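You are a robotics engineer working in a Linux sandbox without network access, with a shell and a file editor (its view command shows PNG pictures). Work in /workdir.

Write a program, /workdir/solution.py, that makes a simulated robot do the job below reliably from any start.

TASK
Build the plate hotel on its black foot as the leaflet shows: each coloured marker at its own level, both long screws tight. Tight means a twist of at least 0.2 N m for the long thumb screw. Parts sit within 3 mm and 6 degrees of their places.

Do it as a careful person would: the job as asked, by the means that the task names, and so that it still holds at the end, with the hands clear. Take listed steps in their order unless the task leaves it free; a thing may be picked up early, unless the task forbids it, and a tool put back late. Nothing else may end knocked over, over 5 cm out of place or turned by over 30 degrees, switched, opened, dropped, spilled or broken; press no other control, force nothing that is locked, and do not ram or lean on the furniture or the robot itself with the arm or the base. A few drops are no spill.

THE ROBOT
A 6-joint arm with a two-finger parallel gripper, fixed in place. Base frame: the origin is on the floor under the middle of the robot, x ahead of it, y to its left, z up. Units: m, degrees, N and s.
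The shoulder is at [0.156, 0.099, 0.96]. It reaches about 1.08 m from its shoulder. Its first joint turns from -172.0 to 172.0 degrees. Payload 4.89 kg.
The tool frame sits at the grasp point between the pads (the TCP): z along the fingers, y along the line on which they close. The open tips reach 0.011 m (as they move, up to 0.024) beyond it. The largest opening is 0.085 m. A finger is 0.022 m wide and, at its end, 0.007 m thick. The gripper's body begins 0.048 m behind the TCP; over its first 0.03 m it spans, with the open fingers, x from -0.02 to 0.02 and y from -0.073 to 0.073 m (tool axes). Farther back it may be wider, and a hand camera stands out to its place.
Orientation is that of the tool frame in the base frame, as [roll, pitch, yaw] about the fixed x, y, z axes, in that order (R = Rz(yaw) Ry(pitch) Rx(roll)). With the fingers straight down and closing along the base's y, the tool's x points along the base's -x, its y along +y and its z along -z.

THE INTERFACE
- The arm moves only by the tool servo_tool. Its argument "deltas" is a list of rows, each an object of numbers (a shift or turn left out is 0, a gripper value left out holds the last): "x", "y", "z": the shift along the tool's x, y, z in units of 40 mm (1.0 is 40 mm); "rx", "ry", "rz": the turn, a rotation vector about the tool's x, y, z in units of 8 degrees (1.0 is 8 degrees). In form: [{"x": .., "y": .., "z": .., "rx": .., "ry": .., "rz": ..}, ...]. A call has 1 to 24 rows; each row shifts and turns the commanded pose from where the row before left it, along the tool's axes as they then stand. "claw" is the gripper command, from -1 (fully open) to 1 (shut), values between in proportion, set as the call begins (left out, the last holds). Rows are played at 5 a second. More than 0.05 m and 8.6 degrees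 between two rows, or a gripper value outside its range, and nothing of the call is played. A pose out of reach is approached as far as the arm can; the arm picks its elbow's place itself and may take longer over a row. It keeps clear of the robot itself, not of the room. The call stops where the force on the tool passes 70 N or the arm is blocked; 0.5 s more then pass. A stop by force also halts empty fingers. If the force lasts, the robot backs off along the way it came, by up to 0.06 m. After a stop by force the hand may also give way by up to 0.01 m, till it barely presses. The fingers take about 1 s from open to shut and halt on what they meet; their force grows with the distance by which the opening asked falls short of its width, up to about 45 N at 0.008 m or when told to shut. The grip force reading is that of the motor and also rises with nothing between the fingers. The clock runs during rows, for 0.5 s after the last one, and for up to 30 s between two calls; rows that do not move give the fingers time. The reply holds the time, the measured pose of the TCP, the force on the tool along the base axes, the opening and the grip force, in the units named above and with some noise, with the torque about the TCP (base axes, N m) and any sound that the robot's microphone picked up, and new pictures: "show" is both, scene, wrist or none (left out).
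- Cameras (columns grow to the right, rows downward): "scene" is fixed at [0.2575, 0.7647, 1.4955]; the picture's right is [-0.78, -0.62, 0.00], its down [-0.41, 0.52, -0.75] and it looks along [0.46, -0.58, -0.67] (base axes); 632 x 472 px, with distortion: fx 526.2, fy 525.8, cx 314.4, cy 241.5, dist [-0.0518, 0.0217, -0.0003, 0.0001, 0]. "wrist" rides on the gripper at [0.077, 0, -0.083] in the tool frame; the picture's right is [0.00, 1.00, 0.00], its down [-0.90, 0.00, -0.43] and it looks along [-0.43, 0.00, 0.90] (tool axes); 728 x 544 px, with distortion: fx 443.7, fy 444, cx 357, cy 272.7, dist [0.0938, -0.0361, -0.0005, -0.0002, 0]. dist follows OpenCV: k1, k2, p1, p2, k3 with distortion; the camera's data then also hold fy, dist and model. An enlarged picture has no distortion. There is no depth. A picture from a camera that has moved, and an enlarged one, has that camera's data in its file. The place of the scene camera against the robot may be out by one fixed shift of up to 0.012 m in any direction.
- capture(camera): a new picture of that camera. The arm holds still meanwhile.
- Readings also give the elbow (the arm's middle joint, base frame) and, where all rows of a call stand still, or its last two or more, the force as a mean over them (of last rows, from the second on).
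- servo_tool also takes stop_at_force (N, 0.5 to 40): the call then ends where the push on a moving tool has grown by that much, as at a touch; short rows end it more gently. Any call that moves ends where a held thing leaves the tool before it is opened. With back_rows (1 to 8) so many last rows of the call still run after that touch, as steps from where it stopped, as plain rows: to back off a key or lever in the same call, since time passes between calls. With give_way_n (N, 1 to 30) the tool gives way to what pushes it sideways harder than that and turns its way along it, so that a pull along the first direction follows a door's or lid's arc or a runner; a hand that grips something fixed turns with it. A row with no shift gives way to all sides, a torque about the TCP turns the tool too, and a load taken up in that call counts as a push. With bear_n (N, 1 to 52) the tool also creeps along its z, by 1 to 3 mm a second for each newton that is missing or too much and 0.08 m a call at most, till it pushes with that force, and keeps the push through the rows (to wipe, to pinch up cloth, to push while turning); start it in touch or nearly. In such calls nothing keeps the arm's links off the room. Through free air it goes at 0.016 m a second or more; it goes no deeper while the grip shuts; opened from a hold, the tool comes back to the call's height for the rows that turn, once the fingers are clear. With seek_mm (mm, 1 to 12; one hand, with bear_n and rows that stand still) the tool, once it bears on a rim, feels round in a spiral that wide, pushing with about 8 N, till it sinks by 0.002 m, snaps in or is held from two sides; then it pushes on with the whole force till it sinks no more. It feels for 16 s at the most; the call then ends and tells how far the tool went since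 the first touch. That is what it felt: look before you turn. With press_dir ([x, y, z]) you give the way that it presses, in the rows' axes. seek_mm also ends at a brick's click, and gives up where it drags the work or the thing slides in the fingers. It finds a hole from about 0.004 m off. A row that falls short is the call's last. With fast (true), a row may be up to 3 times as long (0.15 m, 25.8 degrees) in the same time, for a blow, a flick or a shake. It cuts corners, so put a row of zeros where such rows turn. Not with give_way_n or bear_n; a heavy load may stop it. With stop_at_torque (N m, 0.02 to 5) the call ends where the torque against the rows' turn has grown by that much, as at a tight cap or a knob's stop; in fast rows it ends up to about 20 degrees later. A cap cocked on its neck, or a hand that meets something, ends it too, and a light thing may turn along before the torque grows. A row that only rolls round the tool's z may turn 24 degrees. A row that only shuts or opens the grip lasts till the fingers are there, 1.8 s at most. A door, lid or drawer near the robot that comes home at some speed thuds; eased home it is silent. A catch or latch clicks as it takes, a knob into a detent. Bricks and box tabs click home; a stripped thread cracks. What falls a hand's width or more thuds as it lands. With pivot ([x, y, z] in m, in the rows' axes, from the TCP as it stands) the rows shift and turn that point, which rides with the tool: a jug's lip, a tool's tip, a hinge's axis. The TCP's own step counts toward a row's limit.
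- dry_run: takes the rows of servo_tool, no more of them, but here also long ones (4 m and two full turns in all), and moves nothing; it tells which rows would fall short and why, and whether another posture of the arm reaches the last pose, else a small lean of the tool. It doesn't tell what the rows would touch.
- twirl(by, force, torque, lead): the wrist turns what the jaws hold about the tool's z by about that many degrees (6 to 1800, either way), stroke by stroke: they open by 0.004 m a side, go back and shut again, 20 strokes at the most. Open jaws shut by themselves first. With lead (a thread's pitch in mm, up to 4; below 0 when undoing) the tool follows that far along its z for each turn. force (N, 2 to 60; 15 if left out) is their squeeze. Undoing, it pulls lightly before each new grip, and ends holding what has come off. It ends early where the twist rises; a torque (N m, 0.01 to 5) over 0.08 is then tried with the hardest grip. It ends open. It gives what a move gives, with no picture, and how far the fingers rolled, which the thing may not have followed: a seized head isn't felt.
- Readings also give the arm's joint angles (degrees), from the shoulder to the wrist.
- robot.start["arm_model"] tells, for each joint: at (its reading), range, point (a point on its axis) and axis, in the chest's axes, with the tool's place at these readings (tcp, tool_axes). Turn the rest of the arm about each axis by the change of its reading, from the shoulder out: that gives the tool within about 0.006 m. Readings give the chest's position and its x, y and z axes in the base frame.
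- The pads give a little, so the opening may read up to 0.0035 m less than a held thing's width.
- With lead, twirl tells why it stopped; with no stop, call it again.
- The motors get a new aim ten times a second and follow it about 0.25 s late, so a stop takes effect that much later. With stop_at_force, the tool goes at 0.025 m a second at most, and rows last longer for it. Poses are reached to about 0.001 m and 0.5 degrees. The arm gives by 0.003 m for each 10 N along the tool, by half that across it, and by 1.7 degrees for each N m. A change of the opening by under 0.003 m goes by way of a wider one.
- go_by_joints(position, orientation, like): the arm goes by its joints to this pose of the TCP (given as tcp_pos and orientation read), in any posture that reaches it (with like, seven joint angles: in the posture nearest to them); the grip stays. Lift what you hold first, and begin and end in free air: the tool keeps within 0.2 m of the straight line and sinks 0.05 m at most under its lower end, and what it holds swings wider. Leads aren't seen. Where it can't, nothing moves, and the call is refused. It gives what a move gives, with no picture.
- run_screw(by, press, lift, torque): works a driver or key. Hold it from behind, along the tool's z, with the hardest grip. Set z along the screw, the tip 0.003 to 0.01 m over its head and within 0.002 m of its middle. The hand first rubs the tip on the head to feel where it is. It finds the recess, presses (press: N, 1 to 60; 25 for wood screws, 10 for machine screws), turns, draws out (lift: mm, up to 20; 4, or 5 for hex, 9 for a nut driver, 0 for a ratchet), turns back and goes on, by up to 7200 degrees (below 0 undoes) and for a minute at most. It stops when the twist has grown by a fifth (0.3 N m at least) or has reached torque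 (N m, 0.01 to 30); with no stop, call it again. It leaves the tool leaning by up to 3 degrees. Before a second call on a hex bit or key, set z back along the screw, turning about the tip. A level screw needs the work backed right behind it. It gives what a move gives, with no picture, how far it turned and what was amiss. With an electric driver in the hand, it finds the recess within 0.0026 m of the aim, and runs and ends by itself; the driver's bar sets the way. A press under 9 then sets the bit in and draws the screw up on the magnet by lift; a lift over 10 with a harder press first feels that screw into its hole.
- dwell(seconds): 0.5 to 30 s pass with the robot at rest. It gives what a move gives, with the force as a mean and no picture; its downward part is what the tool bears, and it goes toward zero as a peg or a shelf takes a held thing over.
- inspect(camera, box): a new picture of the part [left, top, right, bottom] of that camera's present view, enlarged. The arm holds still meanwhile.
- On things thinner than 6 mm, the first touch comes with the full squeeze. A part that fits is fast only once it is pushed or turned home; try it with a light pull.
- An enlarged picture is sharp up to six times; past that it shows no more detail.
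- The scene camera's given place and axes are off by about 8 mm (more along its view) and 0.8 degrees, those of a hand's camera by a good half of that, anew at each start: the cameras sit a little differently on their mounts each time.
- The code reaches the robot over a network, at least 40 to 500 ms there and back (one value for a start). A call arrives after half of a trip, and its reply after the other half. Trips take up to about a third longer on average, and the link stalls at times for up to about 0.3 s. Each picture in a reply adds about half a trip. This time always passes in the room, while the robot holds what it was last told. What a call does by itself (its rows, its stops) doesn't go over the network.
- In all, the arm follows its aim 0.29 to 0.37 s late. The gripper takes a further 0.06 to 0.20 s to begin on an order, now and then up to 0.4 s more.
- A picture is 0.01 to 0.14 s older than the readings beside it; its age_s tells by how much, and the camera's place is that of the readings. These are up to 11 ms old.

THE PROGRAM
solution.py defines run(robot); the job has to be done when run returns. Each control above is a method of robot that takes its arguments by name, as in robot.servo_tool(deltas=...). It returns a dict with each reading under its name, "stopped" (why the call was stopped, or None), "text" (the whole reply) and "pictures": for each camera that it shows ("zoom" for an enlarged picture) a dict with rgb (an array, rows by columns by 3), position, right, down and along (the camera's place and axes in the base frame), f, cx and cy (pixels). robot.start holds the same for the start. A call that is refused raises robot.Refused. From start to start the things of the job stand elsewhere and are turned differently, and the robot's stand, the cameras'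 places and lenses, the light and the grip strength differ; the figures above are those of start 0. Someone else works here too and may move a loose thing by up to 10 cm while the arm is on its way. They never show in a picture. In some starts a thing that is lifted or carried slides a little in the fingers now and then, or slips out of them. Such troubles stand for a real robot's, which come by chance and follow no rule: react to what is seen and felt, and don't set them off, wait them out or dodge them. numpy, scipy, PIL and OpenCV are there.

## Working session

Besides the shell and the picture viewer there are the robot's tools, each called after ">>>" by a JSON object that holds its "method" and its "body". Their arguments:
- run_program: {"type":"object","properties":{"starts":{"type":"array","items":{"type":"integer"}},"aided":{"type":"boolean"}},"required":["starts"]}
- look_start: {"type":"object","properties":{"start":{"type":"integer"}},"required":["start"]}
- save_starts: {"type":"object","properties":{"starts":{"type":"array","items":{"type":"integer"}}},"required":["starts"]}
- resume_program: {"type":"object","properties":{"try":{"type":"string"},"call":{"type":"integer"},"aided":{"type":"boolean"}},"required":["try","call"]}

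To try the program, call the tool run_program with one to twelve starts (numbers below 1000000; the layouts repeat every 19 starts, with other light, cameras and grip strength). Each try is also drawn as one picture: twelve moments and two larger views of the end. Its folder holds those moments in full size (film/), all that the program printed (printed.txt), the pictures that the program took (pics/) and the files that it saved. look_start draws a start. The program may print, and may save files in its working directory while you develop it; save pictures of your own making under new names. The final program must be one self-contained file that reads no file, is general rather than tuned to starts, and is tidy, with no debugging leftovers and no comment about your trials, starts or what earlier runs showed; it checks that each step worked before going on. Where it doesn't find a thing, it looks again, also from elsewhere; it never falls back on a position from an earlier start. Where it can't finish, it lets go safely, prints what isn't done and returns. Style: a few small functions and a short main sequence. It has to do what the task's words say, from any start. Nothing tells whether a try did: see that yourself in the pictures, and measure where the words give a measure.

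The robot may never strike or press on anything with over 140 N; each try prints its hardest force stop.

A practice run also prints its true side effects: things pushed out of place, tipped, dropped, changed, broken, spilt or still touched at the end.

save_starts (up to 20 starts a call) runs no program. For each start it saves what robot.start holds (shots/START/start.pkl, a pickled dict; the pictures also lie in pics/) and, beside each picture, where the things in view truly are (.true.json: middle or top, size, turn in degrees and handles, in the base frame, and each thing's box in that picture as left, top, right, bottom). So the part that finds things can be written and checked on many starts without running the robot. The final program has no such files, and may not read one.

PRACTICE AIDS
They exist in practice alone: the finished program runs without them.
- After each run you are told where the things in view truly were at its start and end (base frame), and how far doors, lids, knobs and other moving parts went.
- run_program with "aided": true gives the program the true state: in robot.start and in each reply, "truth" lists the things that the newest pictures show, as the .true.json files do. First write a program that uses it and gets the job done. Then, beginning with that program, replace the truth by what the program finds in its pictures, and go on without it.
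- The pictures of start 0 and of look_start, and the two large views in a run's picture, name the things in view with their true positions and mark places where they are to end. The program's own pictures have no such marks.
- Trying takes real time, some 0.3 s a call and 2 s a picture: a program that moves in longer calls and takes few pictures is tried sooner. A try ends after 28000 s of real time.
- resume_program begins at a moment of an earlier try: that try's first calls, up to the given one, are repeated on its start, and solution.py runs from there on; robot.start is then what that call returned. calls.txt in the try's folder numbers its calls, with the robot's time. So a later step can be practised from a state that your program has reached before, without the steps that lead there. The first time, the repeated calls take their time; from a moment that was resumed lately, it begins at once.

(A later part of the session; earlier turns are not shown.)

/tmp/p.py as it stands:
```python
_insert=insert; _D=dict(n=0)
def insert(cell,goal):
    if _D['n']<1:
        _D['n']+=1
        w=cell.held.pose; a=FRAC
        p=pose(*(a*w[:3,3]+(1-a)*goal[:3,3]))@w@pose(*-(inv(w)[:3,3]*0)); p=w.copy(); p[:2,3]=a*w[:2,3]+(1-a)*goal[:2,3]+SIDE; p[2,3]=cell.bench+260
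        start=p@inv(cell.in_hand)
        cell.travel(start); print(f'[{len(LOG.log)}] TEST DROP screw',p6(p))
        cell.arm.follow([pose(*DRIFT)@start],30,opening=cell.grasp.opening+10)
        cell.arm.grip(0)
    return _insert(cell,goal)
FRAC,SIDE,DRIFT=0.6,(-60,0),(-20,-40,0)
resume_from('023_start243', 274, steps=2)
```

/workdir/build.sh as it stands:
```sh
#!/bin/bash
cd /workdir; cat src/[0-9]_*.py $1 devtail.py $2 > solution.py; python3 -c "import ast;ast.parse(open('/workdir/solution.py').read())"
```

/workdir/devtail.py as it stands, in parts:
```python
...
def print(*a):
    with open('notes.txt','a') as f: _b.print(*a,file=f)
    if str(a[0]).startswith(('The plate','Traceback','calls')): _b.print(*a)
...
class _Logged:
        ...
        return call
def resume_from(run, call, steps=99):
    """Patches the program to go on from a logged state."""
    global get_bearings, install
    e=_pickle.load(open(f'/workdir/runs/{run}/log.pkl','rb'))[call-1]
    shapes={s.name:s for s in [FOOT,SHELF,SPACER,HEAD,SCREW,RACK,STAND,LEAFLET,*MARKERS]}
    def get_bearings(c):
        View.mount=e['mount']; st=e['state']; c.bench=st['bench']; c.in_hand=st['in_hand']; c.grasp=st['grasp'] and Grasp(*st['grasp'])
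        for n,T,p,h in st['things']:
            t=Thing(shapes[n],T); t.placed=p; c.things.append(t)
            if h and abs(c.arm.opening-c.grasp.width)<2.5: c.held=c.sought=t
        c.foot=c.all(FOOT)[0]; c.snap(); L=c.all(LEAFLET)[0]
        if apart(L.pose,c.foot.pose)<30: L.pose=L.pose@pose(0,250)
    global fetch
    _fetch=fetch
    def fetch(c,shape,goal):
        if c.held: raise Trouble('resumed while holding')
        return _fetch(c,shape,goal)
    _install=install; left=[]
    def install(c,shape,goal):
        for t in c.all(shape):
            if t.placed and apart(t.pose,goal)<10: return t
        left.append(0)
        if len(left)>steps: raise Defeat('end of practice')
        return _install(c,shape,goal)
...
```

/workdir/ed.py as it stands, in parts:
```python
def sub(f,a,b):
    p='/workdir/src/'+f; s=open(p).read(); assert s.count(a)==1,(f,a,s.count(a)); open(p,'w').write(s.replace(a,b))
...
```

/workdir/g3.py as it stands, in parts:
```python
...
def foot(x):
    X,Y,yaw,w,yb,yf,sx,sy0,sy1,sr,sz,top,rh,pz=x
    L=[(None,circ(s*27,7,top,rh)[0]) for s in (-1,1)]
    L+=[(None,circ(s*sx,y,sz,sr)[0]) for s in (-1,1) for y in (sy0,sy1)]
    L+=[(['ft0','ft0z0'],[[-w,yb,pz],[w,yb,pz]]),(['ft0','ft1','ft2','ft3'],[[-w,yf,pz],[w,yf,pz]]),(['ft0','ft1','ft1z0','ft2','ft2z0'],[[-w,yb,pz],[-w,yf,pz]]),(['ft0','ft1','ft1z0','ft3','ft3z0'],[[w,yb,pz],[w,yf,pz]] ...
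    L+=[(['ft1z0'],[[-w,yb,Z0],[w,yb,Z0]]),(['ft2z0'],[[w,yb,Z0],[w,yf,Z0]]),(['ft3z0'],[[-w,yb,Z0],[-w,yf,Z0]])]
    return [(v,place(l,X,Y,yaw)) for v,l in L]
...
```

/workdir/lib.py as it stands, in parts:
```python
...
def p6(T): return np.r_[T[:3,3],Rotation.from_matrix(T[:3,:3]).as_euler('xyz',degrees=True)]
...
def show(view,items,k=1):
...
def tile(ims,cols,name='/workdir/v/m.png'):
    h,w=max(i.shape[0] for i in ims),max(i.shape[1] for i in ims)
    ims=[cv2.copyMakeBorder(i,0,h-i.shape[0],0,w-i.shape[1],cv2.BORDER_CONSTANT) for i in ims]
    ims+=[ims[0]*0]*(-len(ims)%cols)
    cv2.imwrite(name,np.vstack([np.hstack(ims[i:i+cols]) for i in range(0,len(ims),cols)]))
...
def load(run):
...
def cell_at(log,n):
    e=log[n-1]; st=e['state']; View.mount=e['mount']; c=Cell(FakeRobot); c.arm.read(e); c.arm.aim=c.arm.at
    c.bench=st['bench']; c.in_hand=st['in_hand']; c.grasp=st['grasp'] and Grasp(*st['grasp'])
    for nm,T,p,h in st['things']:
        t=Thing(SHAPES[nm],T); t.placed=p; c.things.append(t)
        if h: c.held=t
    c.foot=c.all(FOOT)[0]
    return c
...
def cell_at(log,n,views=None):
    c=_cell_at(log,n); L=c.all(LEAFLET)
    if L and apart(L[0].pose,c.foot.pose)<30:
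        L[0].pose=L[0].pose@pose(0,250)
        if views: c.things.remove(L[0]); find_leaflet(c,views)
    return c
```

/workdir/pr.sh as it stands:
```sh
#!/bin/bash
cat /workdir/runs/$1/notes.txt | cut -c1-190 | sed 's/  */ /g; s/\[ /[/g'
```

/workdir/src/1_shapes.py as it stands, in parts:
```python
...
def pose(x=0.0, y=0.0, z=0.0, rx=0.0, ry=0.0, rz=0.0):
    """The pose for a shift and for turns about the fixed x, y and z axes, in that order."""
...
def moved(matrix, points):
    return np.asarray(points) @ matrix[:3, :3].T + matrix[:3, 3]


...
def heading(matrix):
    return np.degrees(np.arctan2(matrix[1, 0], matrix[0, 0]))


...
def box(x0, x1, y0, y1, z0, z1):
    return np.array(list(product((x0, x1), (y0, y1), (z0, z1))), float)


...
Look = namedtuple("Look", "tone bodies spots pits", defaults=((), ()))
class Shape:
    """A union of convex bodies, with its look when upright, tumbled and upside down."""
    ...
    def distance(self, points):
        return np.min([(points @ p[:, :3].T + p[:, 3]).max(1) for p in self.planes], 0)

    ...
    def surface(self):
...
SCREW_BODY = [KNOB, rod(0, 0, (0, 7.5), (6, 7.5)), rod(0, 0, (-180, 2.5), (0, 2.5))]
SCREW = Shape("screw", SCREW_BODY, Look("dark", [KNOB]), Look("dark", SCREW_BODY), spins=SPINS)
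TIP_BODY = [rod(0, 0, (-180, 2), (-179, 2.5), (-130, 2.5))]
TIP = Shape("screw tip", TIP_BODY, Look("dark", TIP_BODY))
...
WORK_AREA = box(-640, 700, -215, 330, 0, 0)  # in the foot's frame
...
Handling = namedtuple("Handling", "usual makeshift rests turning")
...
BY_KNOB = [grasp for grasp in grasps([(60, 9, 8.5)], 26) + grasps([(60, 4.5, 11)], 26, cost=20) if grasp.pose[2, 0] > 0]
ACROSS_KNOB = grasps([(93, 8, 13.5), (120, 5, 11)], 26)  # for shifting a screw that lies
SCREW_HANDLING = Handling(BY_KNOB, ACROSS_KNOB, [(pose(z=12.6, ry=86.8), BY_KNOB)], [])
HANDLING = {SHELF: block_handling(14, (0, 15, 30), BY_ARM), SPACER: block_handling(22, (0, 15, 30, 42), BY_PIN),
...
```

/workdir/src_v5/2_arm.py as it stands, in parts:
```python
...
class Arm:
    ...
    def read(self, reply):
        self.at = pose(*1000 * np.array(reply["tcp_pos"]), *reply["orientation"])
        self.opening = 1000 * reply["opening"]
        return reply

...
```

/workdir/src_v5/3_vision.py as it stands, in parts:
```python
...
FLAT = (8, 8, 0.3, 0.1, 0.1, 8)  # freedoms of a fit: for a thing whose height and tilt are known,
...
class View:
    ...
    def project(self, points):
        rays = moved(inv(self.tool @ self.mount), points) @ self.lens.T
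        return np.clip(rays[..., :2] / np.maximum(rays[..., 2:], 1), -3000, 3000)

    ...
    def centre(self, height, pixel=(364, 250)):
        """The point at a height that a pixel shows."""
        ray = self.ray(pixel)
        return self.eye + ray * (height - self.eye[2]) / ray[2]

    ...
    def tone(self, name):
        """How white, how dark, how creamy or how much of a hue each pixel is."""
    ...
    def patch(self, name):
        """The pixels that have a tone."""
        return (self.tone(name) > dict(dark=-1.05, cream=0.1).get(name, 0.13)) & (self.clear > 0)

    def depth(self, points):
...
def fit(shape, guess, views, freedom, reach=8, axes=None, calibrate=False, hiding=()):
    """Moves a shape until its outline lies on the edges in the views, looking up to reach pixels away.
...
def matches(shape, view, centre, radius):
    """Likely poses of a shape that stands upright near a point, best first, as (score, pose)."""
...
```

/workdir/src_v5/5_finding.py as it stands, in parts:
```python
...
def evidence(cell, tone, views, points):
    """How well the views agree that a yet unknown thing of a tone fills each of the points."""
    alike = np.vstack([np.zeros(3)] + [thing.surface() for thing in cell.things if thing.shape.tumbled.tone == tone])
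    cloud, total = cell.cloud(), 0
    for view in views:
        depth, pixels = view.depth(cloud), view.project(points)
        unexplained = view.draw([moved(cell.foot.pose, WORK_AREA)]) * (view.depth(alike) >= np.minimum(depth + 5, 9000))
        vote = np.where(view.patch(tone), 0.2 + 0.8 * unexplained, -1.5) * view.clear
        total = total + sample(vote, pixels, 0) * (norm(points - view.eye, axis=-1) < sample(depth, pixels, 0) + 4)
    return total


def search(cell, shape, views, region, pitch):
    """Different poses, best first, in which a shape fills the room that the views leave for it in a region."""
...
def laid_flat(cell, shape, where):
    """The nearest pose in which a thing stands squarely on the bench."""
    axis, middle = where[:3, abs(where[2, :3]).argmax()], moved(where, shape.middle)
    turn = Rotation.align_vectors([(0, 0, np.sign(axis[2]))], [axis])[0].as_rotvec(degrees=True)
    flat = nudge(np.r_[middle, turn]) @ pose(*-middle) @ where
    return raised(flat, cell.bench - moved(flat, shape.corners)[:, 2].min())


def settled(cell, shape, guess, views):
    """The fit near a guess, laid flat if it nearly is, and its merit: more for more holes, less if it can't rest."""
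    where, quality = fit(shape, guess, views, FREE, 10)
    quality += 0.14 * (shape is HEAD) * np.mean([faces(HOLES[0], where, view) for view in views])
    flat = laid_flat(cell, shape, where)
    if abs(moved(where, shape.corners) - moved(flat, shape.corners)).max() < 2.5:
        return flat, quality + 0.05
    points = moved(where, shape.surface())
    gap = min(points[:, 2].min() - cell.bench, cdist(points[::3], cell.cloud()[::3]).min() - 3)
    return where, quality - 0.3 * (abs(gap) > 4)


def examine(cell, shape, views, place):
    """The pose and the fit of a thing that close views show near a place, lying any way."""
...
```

>>> {"method": "resume_program", "body": {"try": "023_start243", "call": 274, "aided": true}}

```text
start 243: the program ran to its end; ended at 1116 s after 126 calls; force stops 0; side effects: none; picture: runs/026_start243/film.png
truly, at the start (base frame, m): red level marker middle [0.585, -0.191, 0.752], turned -85.0 degrees; hotel shelf middle [0.706, 0.017, 0.749], turned -92.0 degrees; spacer block middle [0.889, -0.013, 0.761], turned -65.0 degrees; yellow level marker middle [0.58, -0.071, 0.752], turned 171.0 degrees; hotel shelf middle [0.695, -0.31, 0.749], turned -90.0 degrees; spacer block middle [0.923, -0.311, 0.761], turned -58.0 degrees; green level marker middle [0.6, -0.223, 0.752], turned -175.0 degrees; hotel shelf middle [0.67, 0.146, 0.749], turned -90.0 degrees; spacer block middle [0.956, 0.147, 0.761], turned -67.0 degrees; blue level marker middle [0.577, -0.14, 0.752], turned 33.0 degrees; hotel shelf middle [0.673, -0.457, 0.749], turned -85.0 degrees; spacer block middle [0.772, -0.601, 0.761], turned -2.0 degrees; purple level marker middle [0.703, -0.143, 0.752], turned 116.0 degrees;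 hotel shelf middle [0.676, 0.299, 0.749], turned -106.0 degrees; head block middle [0.688, -0.71, 0.747], turned -10.0 degrees; long thumb screw middle [0.865, 0.326, 0.846], turned -101.0 degrees
truly, at the end (base frame, m): red level marker middle [0.733, -0.115, 0.772], turned -150.0 degrees; hotel shelf middle [0.825, -0.15, 0.801], turned -90.0 degrees; spacer block middle [0.781, -0.15, 0.791], turned -90.0 degrees; yellow level marker middle [0.733, -0.114, 0.808], turned 165.0 degrees; hotel shelf middle [0.825, -0.15, 0.765], turned -89.0 degrees; spacer block middle [0.781, -0.15, 0.827], turned -90.0 degrees; green level marker middle [0.733, -0.114, 0.844], turned -160.0 degrees; hotel shelf middle [0.825, -0.15, 0.837], turned -90.0 degrees; spacer block middle [0.781, -0.149, 0.863], turned -90.0 degrees; blue level marker middle [0.732, -0.114, 0.88], turned 36.0 degrees; hotel shelf middle [0.824, -0.15, 0.873], turned -90.0 degrees; spacer block middle [0.781, -0.15, 0.899], turned -90.0 degrees; purple level marker middle [0.733, -0.115, 0.916], turned 116.0 degrees; hotel shelf middle [0.824, -0.15, 0.909], turned -90.0 degrees; head block middle [0.77, -0.15, 0.921], turned -90.0 degrees; long thumb screw middle [0.777, -0.123, 0.849], turned 154.0 degrees
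The plate hotel is not finished: end of practice.
calls 126 sim 1115.7 real 696 cpu 45
```

```bash
cd /workdir; ./pr.sh 026_start243
```

```text
[1] t=623.7 carry screw [853.7 265.8 923.8 0. -0. -115.2] to [777. -123. 932.9 0. -0. -180. ] cost 6.0 [-30.2 54.7 -125.5]
 confirm screw [0.1 -0.1 0.2 0. 0. 0. ] 0.64
 gripped [-0.6 -0.4 1.1 -0.2 -0. 0. ] 25.9
[9] TEST DROP screw [762.9 110.3 998.9 0. 0. -115.2]
Looking again: the screw has left the fingers.
 is_there screw [0. 0. 0. 0. 0. 0.] 0.0
 is_there screw [-0.2 0.3 -0.1 -0. -0. -0. ] 1.0
 is_there screw [0.6 -1.5 -0.6 0.1 0. 0. ] 0.14
 lost ['screw']
 [42] stray screw [862.6 -148.2 822.2] [874.7 -172. 812.2 -165.5 26.2 -156.4] 0.3
 survey: missing ['screw']
 [60] stray screw [827.6 -169.3 832.9] [818.3 -166.6 824.6 -162.5 -12.1 -152.4] 0.31
 survey: missing ['screw']
 [76] stray screw [660.8 -47.8 840.9] [809.7 -136. 759. 179.4 1.5 165.2] 0.26
 [84] stray screw [769.3 -150. 788.9] [901.6 -97.6 751.9 -90. 0. -89.8] 0.35
 [93] stray screw [863.6 -93.3 790.7] [904.9 -95.6 763.2 81.6 -63.8 98.1] 0.43
 survey: missing ['screw']
 is_there purple marker [0.2 0.2 0.1 0. -0. -0. ] 0.75
[97] t=911.1 carry screw [864.4 324.9 923.8 0. -0. -100.2] to [777. -123. 932.9 0. -0. -180. ] cost 6.0 [-13.9 59. -106.1]
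 confirm screw [-0.2 -0.1 0.1 0. -0.1 0. ] 0.71
 gripped [0.3 -0.3 0. 0.1 0.1 0.2] 26.599999999999998
 tip [-3.1 1.8 0. 0.5 0.9 0. ] 0.55
 head [0. 0.5 0. -0. 0. -0. ] 0.85
 inserted [-0.6 0.1 -0.1]
 confirm screw [-0.3 -0. 0.7 0. -0. -0. ] 0.76
 twirl 1070.0 7 [0.2 0.3 -2.4] None
 twirl 680.0 6 [0.2 -0. -4.9] it turns too hard, or the strokes slip, at about 0.28 N m
 twirl 4.0 2 [0.2 -0.1 -5.1] the twist at the wrist rose to the torque asked for
The plate hotel is not finished: end of practice.
calls 126 sim 1115.7 real 696 cpu 45
```

View /workdir/runs/026_start243/film.png

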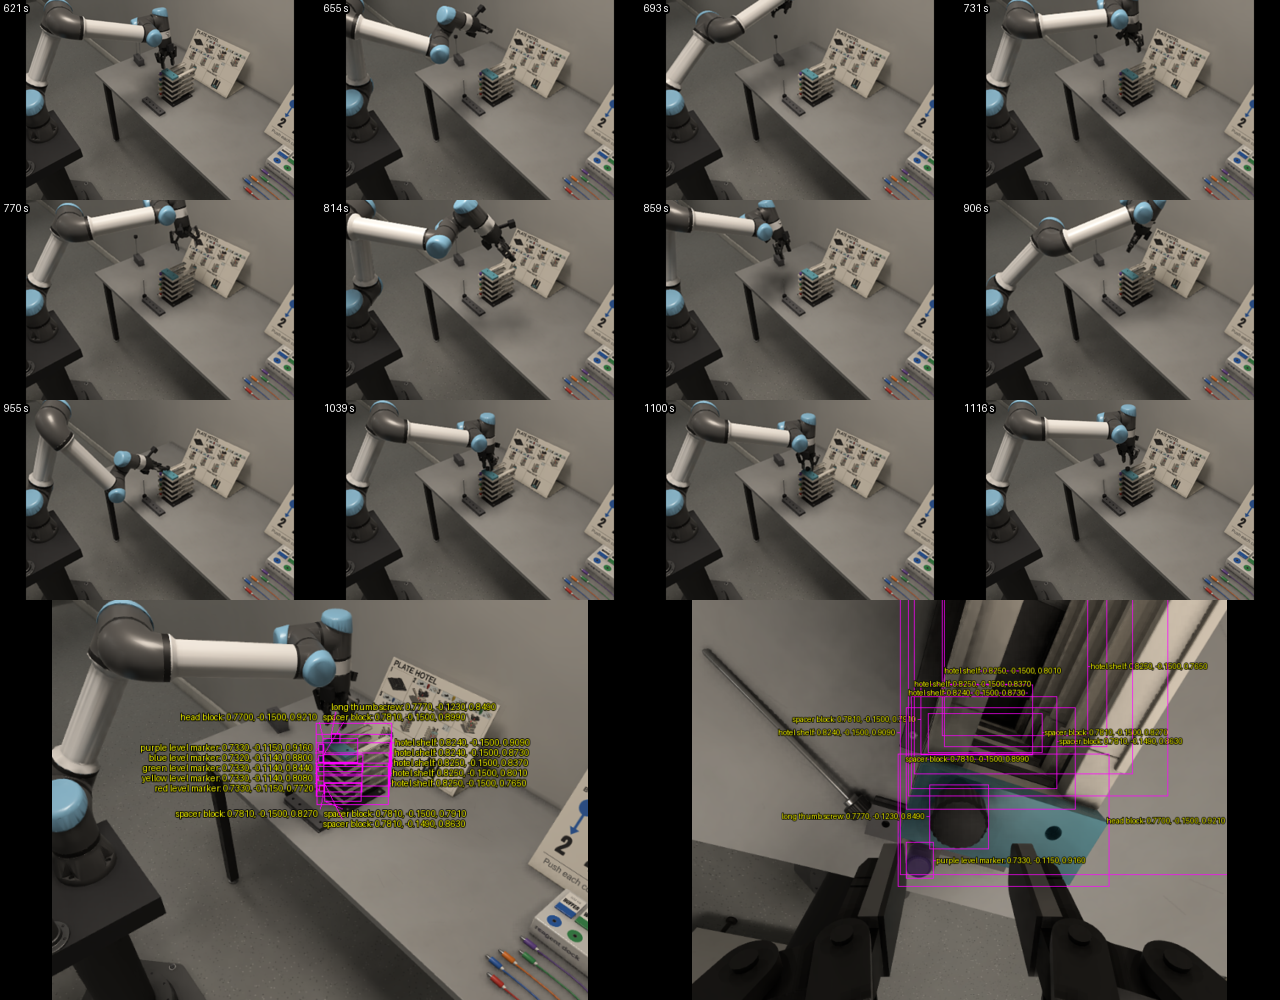

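```bash
cd /workdir; ls runs/026_start243/pics | grep png | tr '\n' ' '; cat > /tmp/a.py <<'EOF'
import sys; sys.path.insert(0,'/workdir')
from lib import *
log,es,mk=load('026_start243')
V=[mk(i) for i in range(len(es))]
print([v.n for v in V])
for v in V[:8]: print(v.n,[ (t['name'],t['centre']) for t in v.e.get('truth',[]) if 'screw' in t['name']])
tile([cv2.resize(show(v,[]),None,fx=.7,fy=.7) for v in V[1:7]],3)
EOF
python3 /tmp/a.py
```

```text
319_wrist.png 320_wrist.png 322_wrist.png 332_wrist.png 336_wrist.png 338_wrist.png 340_wrist.png 342_wrist.png 344_wrist.png 346_wrist.png 349_wrist.png 351_wrist.png 353_wrist.png 355_wrist.png 357_wrist.png 359_wrist.png 361_wrist.png 364_wrist.png 366_wrist.png 368_wrist.png 371_wrist.png 373_wrist.png 377_wrist.png 379_wrist.png 381_wrist.png 383_wrist.png 385_wrist.png 387_wrist.png 389_wrist.png 392_wrist.png 394_wrist.png 396_wrist.png 398_wrist.png 400_wrist.png 402_wrist.png 404_wrist.png 407_wrist.png 409_wrist.png 411_wrist.png 414_wrist.png 416_wrist.png 418_wrist.png 421_wrist.png 423_wrist.png 425_wrist.png 432_wrist.png 443_wrist.png Traceback (most recent call last):
  File "/tmp/a.py", line 3, in <module>
    log,es,mk=load('026_start243')
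              ~~~~^^^^^^^^^^^^^^^^
  File "/workdir/lib.py", line 27, in load
    assert len(es)==len(files),(len(es),len(files))
           ^^^^^^^^^^^^^^^^^^^
AssertionError: (46, 47)
```

```bash
cd /workdir; sed -i "s/    assert len(es)==len(files),(len(es),len(files))/    files=files[-len(es):] if len(files)==len(es)+1 else files; assert len(es)==len(files),(len(es),len(files))/" lib.py; python3 /tmp/a.py
```

```text
[1, 3, 13, 16, 18, 20, 22, 24, 26, 28, 30, 32, 34, 36, 38, 40, 42, 44, 46, 49, 51, 54, 56, 58, 60, 62, 64, 66, 68, 70, 72, 74, 76, 78, 80, 82, 84, 86, 89, 91, 93, 95, 97, 99, 106, 116]
1 [('long thumb screw', [0.865, 0.326, 0.846])]
3 [('long thumb screw', [0.865, 0.326, 0.846])]
13 [('long thumb screw', [0.865, 0.326, 0.846])]
16 [('long thumb screw', [0.865, 0.326, 0.846])]
18 [('long thumb screw', [0.865, 0.326, 0.846])]
20 [('long thumb screw', [0.865, 0.326, 0.846])]
22 [('long thumb screw', [0.865, 0.326, 0.846])]
24 [('long thumb screw', [0.865, 0.326, 0.846])]
```

View /workdir/v/m.png

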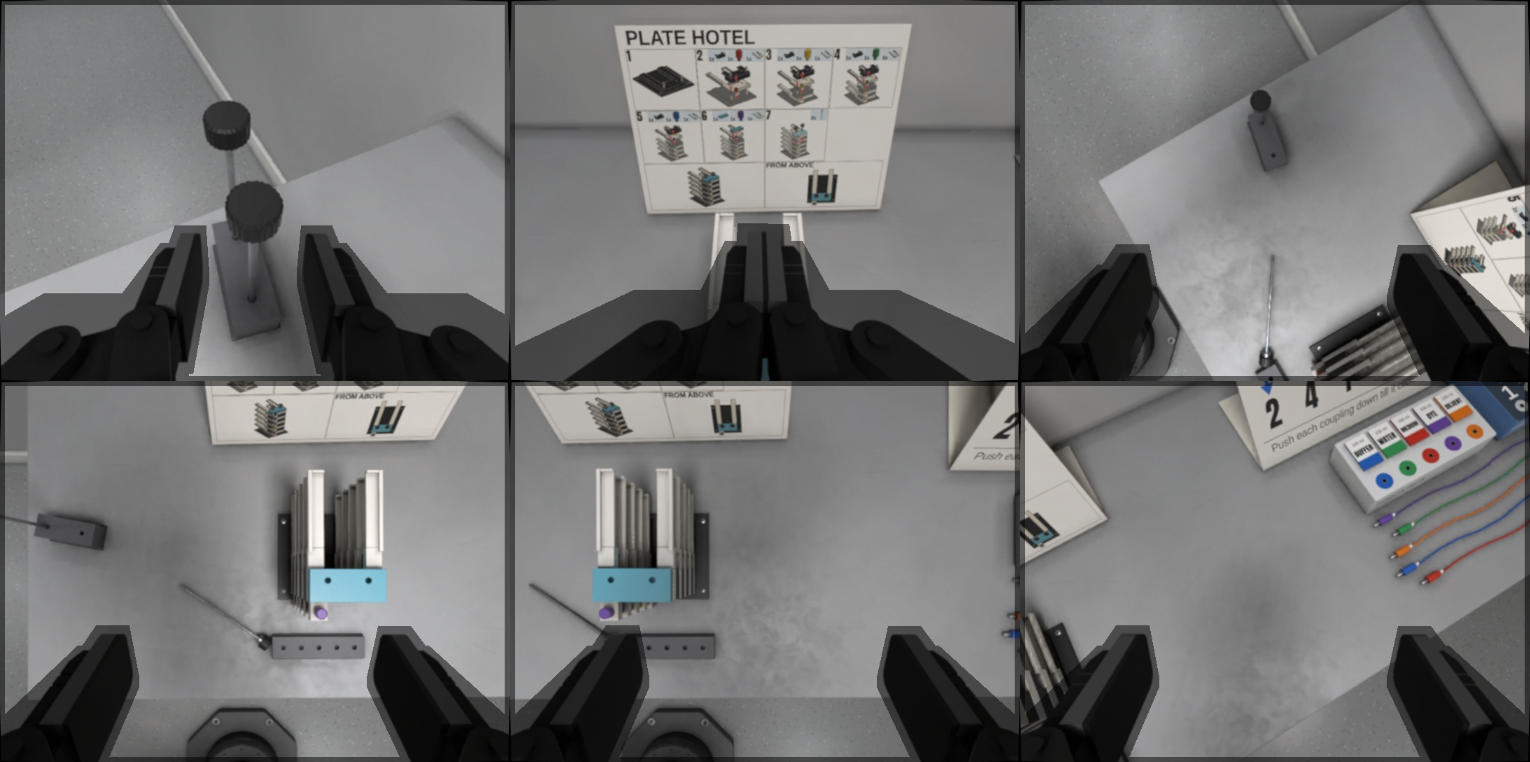

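```bash
cd /workdir; cat > /tmp/a.py <<'EOF'
import sys; sys.path.insert(0,'/workdir')
from lib import *
log,es,mk=load('026_start243')
V=[mk(i) for i in range(len(es))]
c=cell_at(log,34)
LYING=pose(z=12.6,ry=86.8); B=[moved(LYING,b) for b in SCREW_BODY]; LS=Shape('l',B,Look('dark',B))
ims=[]
for v in V[3:7]+V[13:25]:
    t0=time.time(); h=matches(LS,v,v.centre(c.bench),400)[:4]
    out=[]
    for s,w in h:
        w2,q=fit(SCREW,w@LYING,[v],FLAT,8); out.append((round(float(s),2),round(q,2),p6(w2)[[0,1,5]].round()))
    print(v.n,out,'%.1f'%(time.time()-t0))
EOF
python3 /tmp/a.py
```

```text
16 [(1.08, np.float64(0.63), array([1238.,   76.,  -92.])), (1.04, np.float64(0.55), array([1237.,  192.,   92.])), (1.03, np.float64(0.66), array([1217.,   58.,    3.])), (1.01, np.float64(0.52), array([1238.,  166.,  -92.]))] 0.7
18 [(1.23, np.float64(0.8), array([758., -96., 179.])), (1.2, np.float64(0.77), array([ 665.,  -40., -125.])), (1.14, np.float64(0.64), array([671., -66.,  89.])), (0.94, np.float64(0.59), array([ 816., -177.,  179.]))] 0.6
20 [(1.14, np.float64(0.52), array([752.,  79.,  54.])), (1.11, np.float64(0.59), array([ 688.,  -16., -122.])), (1.05, np.float64(0.37), array([1002., -688.,  145.])), (1.04, np.float64(0.46), array([ 816.,  -55., -179.]))] 0.6
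22 [(1.06, np.float64(0.31), array([1288., -337.,    8.])), (1.03, np.float64(0.42), array([1217., -348.,    8.])), (1.0, np.float64(0.61), array([  973., -1043.,   -92.])), (1.0, np.float64(0.62), array([ 973., -907.,   92.]))] 0.6
36 [(1.21, np.float64(0.58), array([ 763.,  -89., -180.])), (1.16, np.float64(0.43), array([954., -89.,  -0.])), (1.01, np.float64(0.57), array([876., -89.,   0.])), (0.93, np.float64(0.68), array([ 670.,  -43., -122.]))] 0.6
38 [(0.76, np.float64(0.33), array([1206.,   13., -164.])), (0.73, np.float64(0.58), array([1026., -176.,  -91.])), (0.71, np.float64(0.42), array([1023., -138.,  -92.])), (0.7, np.float64(0.47), array([1028., -300.,  -91.]))] 0.6
40 [(0.77, np.float64(0.37), array([1206.,   13., -164.])), (0.74, np.float64(0.59), array([1026., -176.,  -91.])), (0.71, np.float64(0.46), array([1024., -134.,  -91.])), (0.71, np.float64(0.47), array([1029., -302.,  -91.]))] 0.6
42 [(0.76, np.float64(0.32), array([1206.,   13., -164.])), (0.73, np.float64(0.58), array([1026., -176.,  -91.])), (0.72, np.float64(0.46), array([1024., -134.,  -91.])), (0.7, np.float64(0.48), array([1029., -302.,  -91.]))] 0.6
44 [(1.2, np.float64(0.53), array([1219.,   73.,    7.])), (1.12, np.float64(0.64), array([758., -96., 179.])), (1.07, np.float64(0.55), array([987., 488.,  53.])), (1.05, np.float64(0.62), array([776., -95., 178.]))] 0.6
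46 [(1.32, np.float64(0.7), array([ 668.,  -42., -124.])), (1.22, np.float64(0.47), array([759., -89., 177.])), (1.2, np.float64(0.71), array([671., -68.,  89.])), (1.2, np.float64(0.56), array([778., -89., 177.]))] 0.6
49 [(1.18, np.float64(0.7), array([1120., -813.,  149.])), (1.18, np.float64(0.37), array([1147., -761.,  -27.])), (1.16, np.float64(0.36), array([1125., -738.,  -22.])), (1.1, np.float64(0.33), array([1210., -784.,  -23.]))] 0.6
51 [(1.33, np.float64(0.62), array([ 1288., -1011.,   -33.])), (1.3, np.float64(0.64), array([ 1289., -1130.,   -36.])), (1.26, np.float64(0.6), array([  973., -1097.,   -91.])), (1.23, np.float64(0.78), array([1134., -810.,  152.]))] 0.6
54 [(1.22, np.float64(0.74), array([ 668.,  -41., -123.])), (1.05, np.float64(0.47), array([ 790.,  -78., -179.])), (1.01, np.float64(0.51), array([ 645.,  -74., -123.])), (1.0, np.float64(0.51), array([916., -77.,  -0.]))] 0.6
56 [(1.0, np.float64(0.42), array([ 848., -254.,  175.])), (0.98, np.float64(0.74), array([751., -96., 179.])), (0.94, np.float64(0.37), array([870., -88.,   6.])), (0.91, np.float64(0.33), array([1000., -185.,   -2.]))] 0.6
58 [(1.12, np.float64(0.49), array([ 758., -256.,  175.])), (0.98, np.float64(0.56), array([921., -98.,   0.])), (0.87, np.float64(0.47), array([ 913., -235.,    0.])), (0.85, np.float64(0.53), array([ 671.,  -42., -122.]))] 0.6
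60 [(1.15, np.float64(0.55), array([ 796., -268.,  174.])), (1.01, np.float64(0.41), array([ 948., -150.,   -1.])), (0.99, np.float64(0.37), array([ 716., -137.,  175.])), (0.96, np.float64(0.36), array([1006., -278.,    2.]))] 0.6
```

```bash
cd /workdir; cat > /tmp/a.py <<'EOF'
import sys; sys.path.insert(0,'/workdir')
from lib import *
log,es,mk=load('026_start243')
V=[mk(i) for i in range(len(es))]
ims=[]
for v in [V[3],V[4],V[13],V[18],V[21],V[23]]:
    t=v.tone('dark'); th=cv2.morphologyEx(t,cv2.MORPH_TOPHAT,np.ones((11,11)))
    im=show(v,[]); im[(th>0.05)]=(0,255,0); im[(th>0.08)]=(0,255,255); im[v.patch('dark')]=(0,0,255)
    ims.append(cv2.resize(im,None,fx=.7,fy=.7))
tile(ims,3)
EOF
python3 /tmp/a.py
```

```text
(no output)
```

View /workdir/v/m.png

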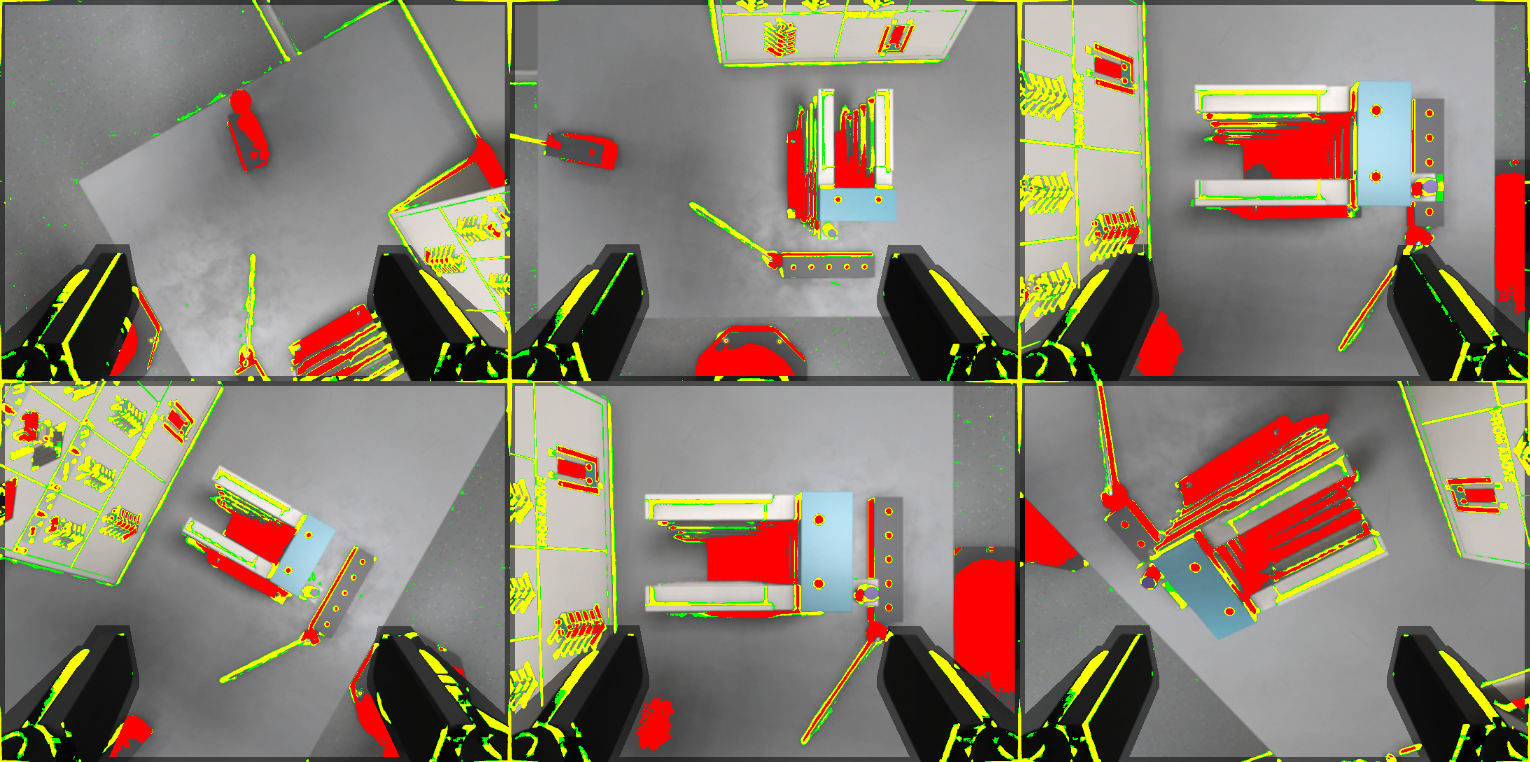

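```bash
cd /workdir; cat > /tmp/e.py <<'EOF'
import sys; sys.path.insert(0,'/workdir')
from ed import *
sub('3_vision.py','''        """The pixels that have a tone."""
        return (self.tone(name) > dict(dark=-1.05, cream=0.1).get(name, 0.13)) & (self.clear > 0)
''','''        """The pixels that have a tone. Steel may shine, and is known by being thin rather than dark."""
        if name == "steel":
            thin = cv2.morphologyEx(self.tone("dark"), cv2.MORPH_TOPHAT, np.ones((11, 11)))
            return (cv2.dilate(thin, np.ones((3, 3))) > 0.07) & (self.clear > 0) | self.patch("dark")
        return (self.tone(name) > dict(dark=-1.05, cream=0.1).get(name, 0.13)) & (self.clear > 0)
''')
sub('1_shapes.py','Look("dark", SCREW_BODY), spins','Look("steel", SCREW_BODY), spins')
sub('5_finding.py','''    alike = np.vstack([np.zeros(3)] + [thing.surface() for thing in cell.things if thing.shape.tumbled.tone == tone])
''','''    alike = np.vstack([np.zeros(3)] + [t.surface() for t in cell.things if tone in (t.shape.tumbled.tone, "steel")])
''')
EOF
python3 /tmp/e.py; cat > /tmp/a.py <<'EOF'
import sys,warnings; sys.path.insert(0,'/workdir'); warnings.simplefilter('ignore')
import lib
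from lib import *
log,es,mk=load('026_start243')
V=[mk(i) for i in range(len(es))]; byn={v.n:v for v in V}
c=cell_at(log,36); print([(t.shape.name) for t in c.things if t.shape is SCREW], c.sought)
for ns in ([16,18,20,22],[44,46,49,51],[62,64,66,68]):
    far=[byn[n] for n in ns]
    for reg,p in ((moved(c.foot.pose,WORK_AREA),7),(np.r_[850,265,790]+box(-260,260,-260,260,0,0),6)):
        t0=time.time(); f=search(c,SCREW,far,reg,p); print(ns,p,[p6(w).round() for w in f[:3]],round(lib.TOP,2),'%.1fs'%(time.time()-t0))
ims=[]
for ns in ([36,38,40,42],[54,56,58,60],[70,72,74,76],[78,80,82,84]):
    vs=[byn[n] for n in ns]; w,q=examine(c,SCREW,vs,np.array([710,20,750.])); print(ns,w is not None and p6(w),q,lib.TOP)
    if w is not None: ims+=[cv2.resize(show(v,[(SCREW,w)]),None,fx=.52,fy=.52) for v in vs]
tile(ims,4)
EOF
python3 /tmp/a.py
```

```text
['screw'] None
[16, 18, 20, 22] 7 [array([667., -38., 752., -87.,  -7., 146.]), array([667., -41., 752.,  82., -69., -26.]), array([667., -40., 751.,  88., -57., -32.])] 1.69 2.2s
[16, 18, 20, 22] 6 [array([948., 449., 926.,  -1., -17., -12.]), array([930., 455., 985.,  -0., -25., -50.]), array([936., 456., 971.,   1.,  24., 132.])] 0.14 1.4s
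[44, 46, 49, 51] 7 [array([ 995., -673.,  762.,  135.,   -0.,   50.]), array([1007., -677.,  767., -154.,   30., -177.]), array([ 634., -808.,  767.,  164.,   40.,   64.])] 1.21 1.7s
[44, 46, 49, 51] 6 [array([814., 248., 891.,  48., -37.,   9.]), array([782., 212., 951.,  17., -41.,  30.]), array([ 817.,  267.,  878., -170.,  -42.,   45.])] 0.18 2.0s
[62, 64, 66, 68] 7 [array([665., -40., 752.,  85., -64., -29.]), array([665., -42., 756., -74.,  78., 162.]), array([667., -43., 773.,  80.,  15., -35.])] 1.43 2.3s
[62, 64, 66, 68] 6 [] 0.09 1.7s
[36, 38, 40, 42] [ 875.7 -163.1  807.4 -159.4    9.3 -115.1] 0.28205128205128205 1.9752672653070884
[54, 56, 58, 60] [ 670.7  -39.6  754.  -104.8  -21.8  145.3] 0.5357142857142857 1.5521796556030039
[70, 72, 74, 76] [649.4 -60.5 753.   86.1 -20.7 145. ] 0.30357142857142855 2.421399104537505
[78, 80, 82, 84] [668.2 -37.3 744.8 -59.5 -85.  116. ] 0.340625 1.6853618054336914
```

```bash
cd /workdir; cat > /tmp/e.py <<'EOF'
import sys; sys.path.insert(0,'/workdir')
from ed import *
sub('1_shapes.py','''SCREW_HANDLING = Handling(BY_KNOB, ACROSS_KNOB, [(pose(z=12.6, ry=86.8), BY_KNOB)], [])''','''SCREW_HANDLING = Handling(BY_KNOB, ACROSS_KNOB, [(LYING, BY_KNOB)], [])''')
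sub('1_shapes.py','''TIP_BODY = ''','''LYING = pose(z=12.6, ry=86.8)  # a screw's stance on its knob's rim and its tip
TIP_BODY = ''')
sub('5_finding.py','''    """The nearest pose in which a thing stands squarely on the bench."""
''','''    """The nearest pose in which a thing stands squarely on the bench, or a screw lies on it."""
    if shape is SCREW:
        return pose(*where[:2, 3], cell.bench, rz=heading(where @ pose(ry=-90))) @ LYING
''')
sub('5_finding.py','''    if abs(moved(where, shape.corners) - moved(flat, shape.corners)).max() < 2.5:''','''    if shape.distance(moved(inv(flat) @ where, shape.corners)).max() < 2.5:''')
EOF
python3 /tmp/e.py; python3 /tmp/a.py | tail -4; wc -l runs/026_start243/calls.txt; sed -n '272,290p' runs/026_start243/calls.txt | tr '\n' ';'
```

```text
[36, 38, 40, 42] [ 875.7 -163.1  807.4 -159.4    9.3 -115.1] 0.28205128205128205 1.9752672653070884
[54, 56, 58, 60] [ 670.7  -39.6  754.  -104.8  -21.8  145.3] 0.5357142857142857 1.5521796556030039
[70, 72, 74, 76] [649.4 -60.5 751.5  -0.   86.8  53.7] 0.35690537084398977 2.421399104537505
[78, 80, 82, 84] [668.2 -37.4 744.7 -85.4 -57.  142.6] 0.3261682242990654 1.6853618054336914
400 runs/026_start243/calls.txt
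272 619.4 s servo_tool;273 621.1 s servo_tool;274 622.4 s servo_tool;275 623.7 s servo_tool;276 629.1 s servo_tool;277 630.3 s servo_tool;278 632.3 s servo_tool;279 633.5 s servo_tool;280 635.7 s servo_tool;281 637.3 s servo_tool;282 640.5 s servo_tool;283 643.5 s servo_tool;284 644.9 s servo_tool;285 646.9 s servo_tool;286 651.9 s servo_tool;287 653.1 s servo_tool;288 655.1 s servo_tool;289 660.4 s servo_tool;290 661.5 s servo_tool;
```

```bash
cd /workdir; python3 - <<'EOF'
s=open('/workdir/devtail.py').read()
s=s.replace("def resume_from(run, call, steps=99):","def resume_from(run, call, steps=99, lost=False):")
s=s.replace("c.held=c.sought=t\n","c.held=c.sought=t\n            if h and lost: c.sought=t; pending.append(0)\n")
s=s.replace("    def get_bearings(c):","    pending=[]\n    def get_bearings(c):")
s=s.replace("if c.held: raise","if c.held or pending and not pending.clear(): raise")
open('/workdir/devtail.py','w').write(s)
EOF
echo "resume_from('026_start243', 13, steps=1, lost=True)" > /tmp/p.py; ./build.sh "" /tmp/p.py
```

```text
(no output)
```

>>> {"method": "resume_program", "body": {"try": "026_start243", "call": 287}}

```text
start 243: the program ran to its end; ended at 1201 s after 145 calls; force stops 0; side effects: none; picture: runs/027_start243/film.png
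truly, at the start (base frame, m): red level marker middle [0.585, -0.191, 0.752], turned -85.0 degrees; hotel shelf middle [0.706, 0.017, 0.749], turned -92.0 degrees; spacer block middle [0.889, -0.013, 0.761], turned -65.0 degrees; yellow level marker middle [0.58, -0.071, 0.752], turned 171.0 degrees; hotel shelf middle [0.695, -0.31, 0.749], turned -90.0 degrees; spacer block middle [0.923, -0.311, 0.761], turned -58.0 degrees; green level marker middle [0.6, -0.223, 0.752], turned -175.0 degrees; hotel shelf middle [0.67, 0.146, 0.749], turned -90.0 degrees; spacer block middle [0.956, 0.147, 0.761], turned -67.0 degrees; blue level marker middle [0.577, -0.14, 0.752], turned 33.0 degrees; hotel shelf middle [0.673, -0.457, 0.749], turned -85.0 degrees; spacer block middle [0.772, -0.601, 0.761], turned -2.0 degrees; purple level marker middle [0.703, -0.143, 0.752], turned 116.0 degrees; hotel shelf middle [0.676, 0.299, 0.749], turned -106.0 degrees; head block middle [0.688, -0.71, 0.747], turned -10.0 degrees; long thumb screw middle [0.865, 0.326, 0.846], turned -101.0 degrees
truly, at the end (base frame, m): red level marker middle [0.733, -0.115, 0.772], turned -150.0 degrees; hotel shelf middle [0.825, -0.15, 0.801], turned -90.0 degrees; spacer block middle [0.781, -0.15, 0.791], turned -90.0 degrees; yellow level marker middle [0.733, -0.114, 0.808], turned 165.0 degrees; hotel shelf middle [0.825, -0.15, 0.765], turned -89.0 degrees; spacer block middle [0.781, -0.15, 0.827], turned -90.0 degrees; green level marker middle [0.733, -0.114, 0.844], turned -160.0 degrees; hotel shelf middle [0.825, -0.15, 0.837], turned -90.0 degrees; spacer block middle [0.781, -0.149, 0.863], turned -90.0 degrees; blue level marker middle [0.733, -0.114, 0.88], turned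 36.0 degrees; hotel shelf middle [0.824, -0.15, 0.873], turned -90.0 degrees; spacer block middle [0.781, -0.15, 0.899], turned -90.0 degrees; purple level marker middle [0.733, -0.114, 0.916], turned 116.0 degrees; hotel shelf middle [0.825, -0.15, 0.909], turned -90.0 degrees; head block middle [0.77, -0.15, 0.921], turned -90.0 degrees; long thumb screw middle [0.777, -0.123, 0.849], turned -173.0 degrees
The plate hotel is not finished: end of practice.
calls 145 sim 1200.8 real 610 cpu 44
```

```bash
cd /workdir; ./pr.sh 027_start243
```

```text
Looking again: resumed while holding.
 is_there screw [0. 0. 0. 0. 0. 0.] 0.0
 is_there screw [-0.3 0. 0. 0. -0. -0. ] 0.98
 is_there screw [0.3 -0.2 -0.2 0. 0. -0. ] 0.12
 lost ['screw']
 [29] stray screw [1079.7 40.6 844.1] [1051.9 -58.2 796.7 -154.8 -20.1 125.4] 0.38
 [37] stray screw [853.7 265.8 788.9] False 0.0
 [45] stray screw [710. 26.3 747.8] [668. -37. 741.2 -88.8 -0.4 146.6] 0.36
 survey: missing ['screw']
 [62] stray screw [1016.1 66.1 825. ] [910. -97.1 763.9 -170.1 -33.6 -63.3] 0.33
 [70] stray screw [853.7 265.8 788.9] False 0.0
 [78] stray screw [710.3 25.8 747.6] [668.3 -36.5 740.9 87.1 -64.6 -30.7] 0.33
 survey: missing ['screw']
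 [95] stray screw [1081.5 39.1 843.9] [1049.9 -58. 796.8 71.3 -25.7 -96.8] 0.39
 [103] stray screw [853.7 265.8 788.9] False 0.0
 [111] stray screw [710. 27. 748.6] [668.1 -37.2 741.2 -88.1 -43.3 145.4] 0.34
 survey: missing ['screw']
 is_there purple marker [0.1 0.2 -0. -0. 0. -0. ] 0.79
[115] t=993.0 carry screw [864.4 324.9 923.8 0. 0. 169.8] to [777. -123. 932.9 0. 0. 105. ] cost 6.0 [-56.1 -26.4 163.4]
 confirm screw [-0.7 0.3 0.2 -0.1 -0.2 -0. ] 0.8
 gripped [0.5 -0.8 -0.1 -0.1 0.1 -0.2] 26.9
 tip [-1.4 -2.7 0. -0.8 0.4 -0. ] 0.8
 head [0. -0.2 0. 0. -0. -0. ] 1.0
 inserted [0.6 -2. 0.1]
 confirm screw [-0.9 0.1 0.5 -0. -0. 0. ] 0.64
 twirl 1070.0 7 [-0. -0.1 -1.5] None
 twirl 680.0 6 [-0. 0.1 -3.1] it turns too hard, or the strokes slip, at about 0.30 N m
 twirl 0.0 2 [0.2 0.1 -3. ] the twist at the wrist rose to the torque asked for
The plate hotel is not finished: end of practice.
calls 145 sim 1200.8 real 610 cpu 44
```

```bash
cd /workdir; cat > /tmp/a.py <<'EOF'
import sys,warnings; sys.path.insert(0,'/workdir'); warnings.simplefilter('ignore')
import lib
from lib import *
log,es,mk=load('027_start243')
idx={e[0]:i for i,e in enumerate(es)}; print(list(idx))
c=cell_at(log,45)
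ns=[n for n in idx if 37<n<=45]; vs=[mk(idx[n]) for n in ns]
w,q=examine(c,SCREW,vs,np.array([710,26,748.])); print(p6(w),q)
for r in lib.RES[:14]: print(p6(r[0]),round(r[1],2))
flat=laid_flat(c,SCREW,w); f2,q2=fit(SCREW,flat,vs,FLAT,8); print(p6(flat),p6(f2),q2)
ims=[]
for T in (w,f2):
  for v in vs:
    im=show(v,[(SCREW,T)],2); u=(v.project(moved(T,SCREW.middle))*2).astype(int); 
    im=cv2.copyMakeBorder(im,300,300,300,300,0); ims.append(cv2.resize(im[u[1]:u[1]+600,u[0]:u[0]+600],None,fx=.7,fy=.7))
tile(ims,4)
EOF
python3 /tmp/a.py
```

```text
[1, 3, 5, 7, 9, 11, 13, 15, 17, 19, 21, 23, 25, 27, 29, 31, 33, 35, 37, 39, 41, 43, 45, 47, 50, 52, 54, 56, 58, 60, 62, 64, 66, 68, 70, 72, 74, 76, 78, 80, 82, 84, 86, 89, 91, 93, 95, 97, 99, 101, 103, 105, 107, 109, 111, 113, 115, 117, 125, 135]
[668.  -37.2 741.2  25.3 -88.7  31.3] 0.35274725274725277
[667.6 -37.9 741.1  88.5  45.6 -34.5] 0.35
[667.8 -37.5 741.3  62.2  87.3 -61.1] 0.35
[ 667.9  -37.2  741.3  -40.2   88.5 -163.6] 0.34
[667.9 -37.4 741.3 -88.2  49.3 148. ] 0.34
[667.8 -37.6 741.4  56.2  87.7 -67.2] 0.33
[668.  -37.2 741.3 -88.8  10.4 146.8] 0.33
[668.  -37.3 741.3  88.8  11.3 -33.6] 0.33
[666.1 -40.4 740.6 -88.9 -49.8 145.8] 0.33
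[666.1 -40.1 741.4 -85.4  75.4 151.1] 0.33
[665.9 -40.5 741.   89.1 -23.9 -33. ] 0.32
[666.  -40.2 741.3  87.5  63.5 -35.5] 0.31
[665.8 -40.4 741.3  86.9 -70.3 -30.5] 0.31
[664.2 -43.2 741.3 -84.7 -77.9 141.6] 0.29
[651.1 -60.5 751.4 -80.6  44.5 -25.6] -0.06
[ 668.   -37.2  751.5   -0.    86.8 -123.3] [ 665.   -39.3  751.8   -0.    86.8 -124. ] 0.55
```

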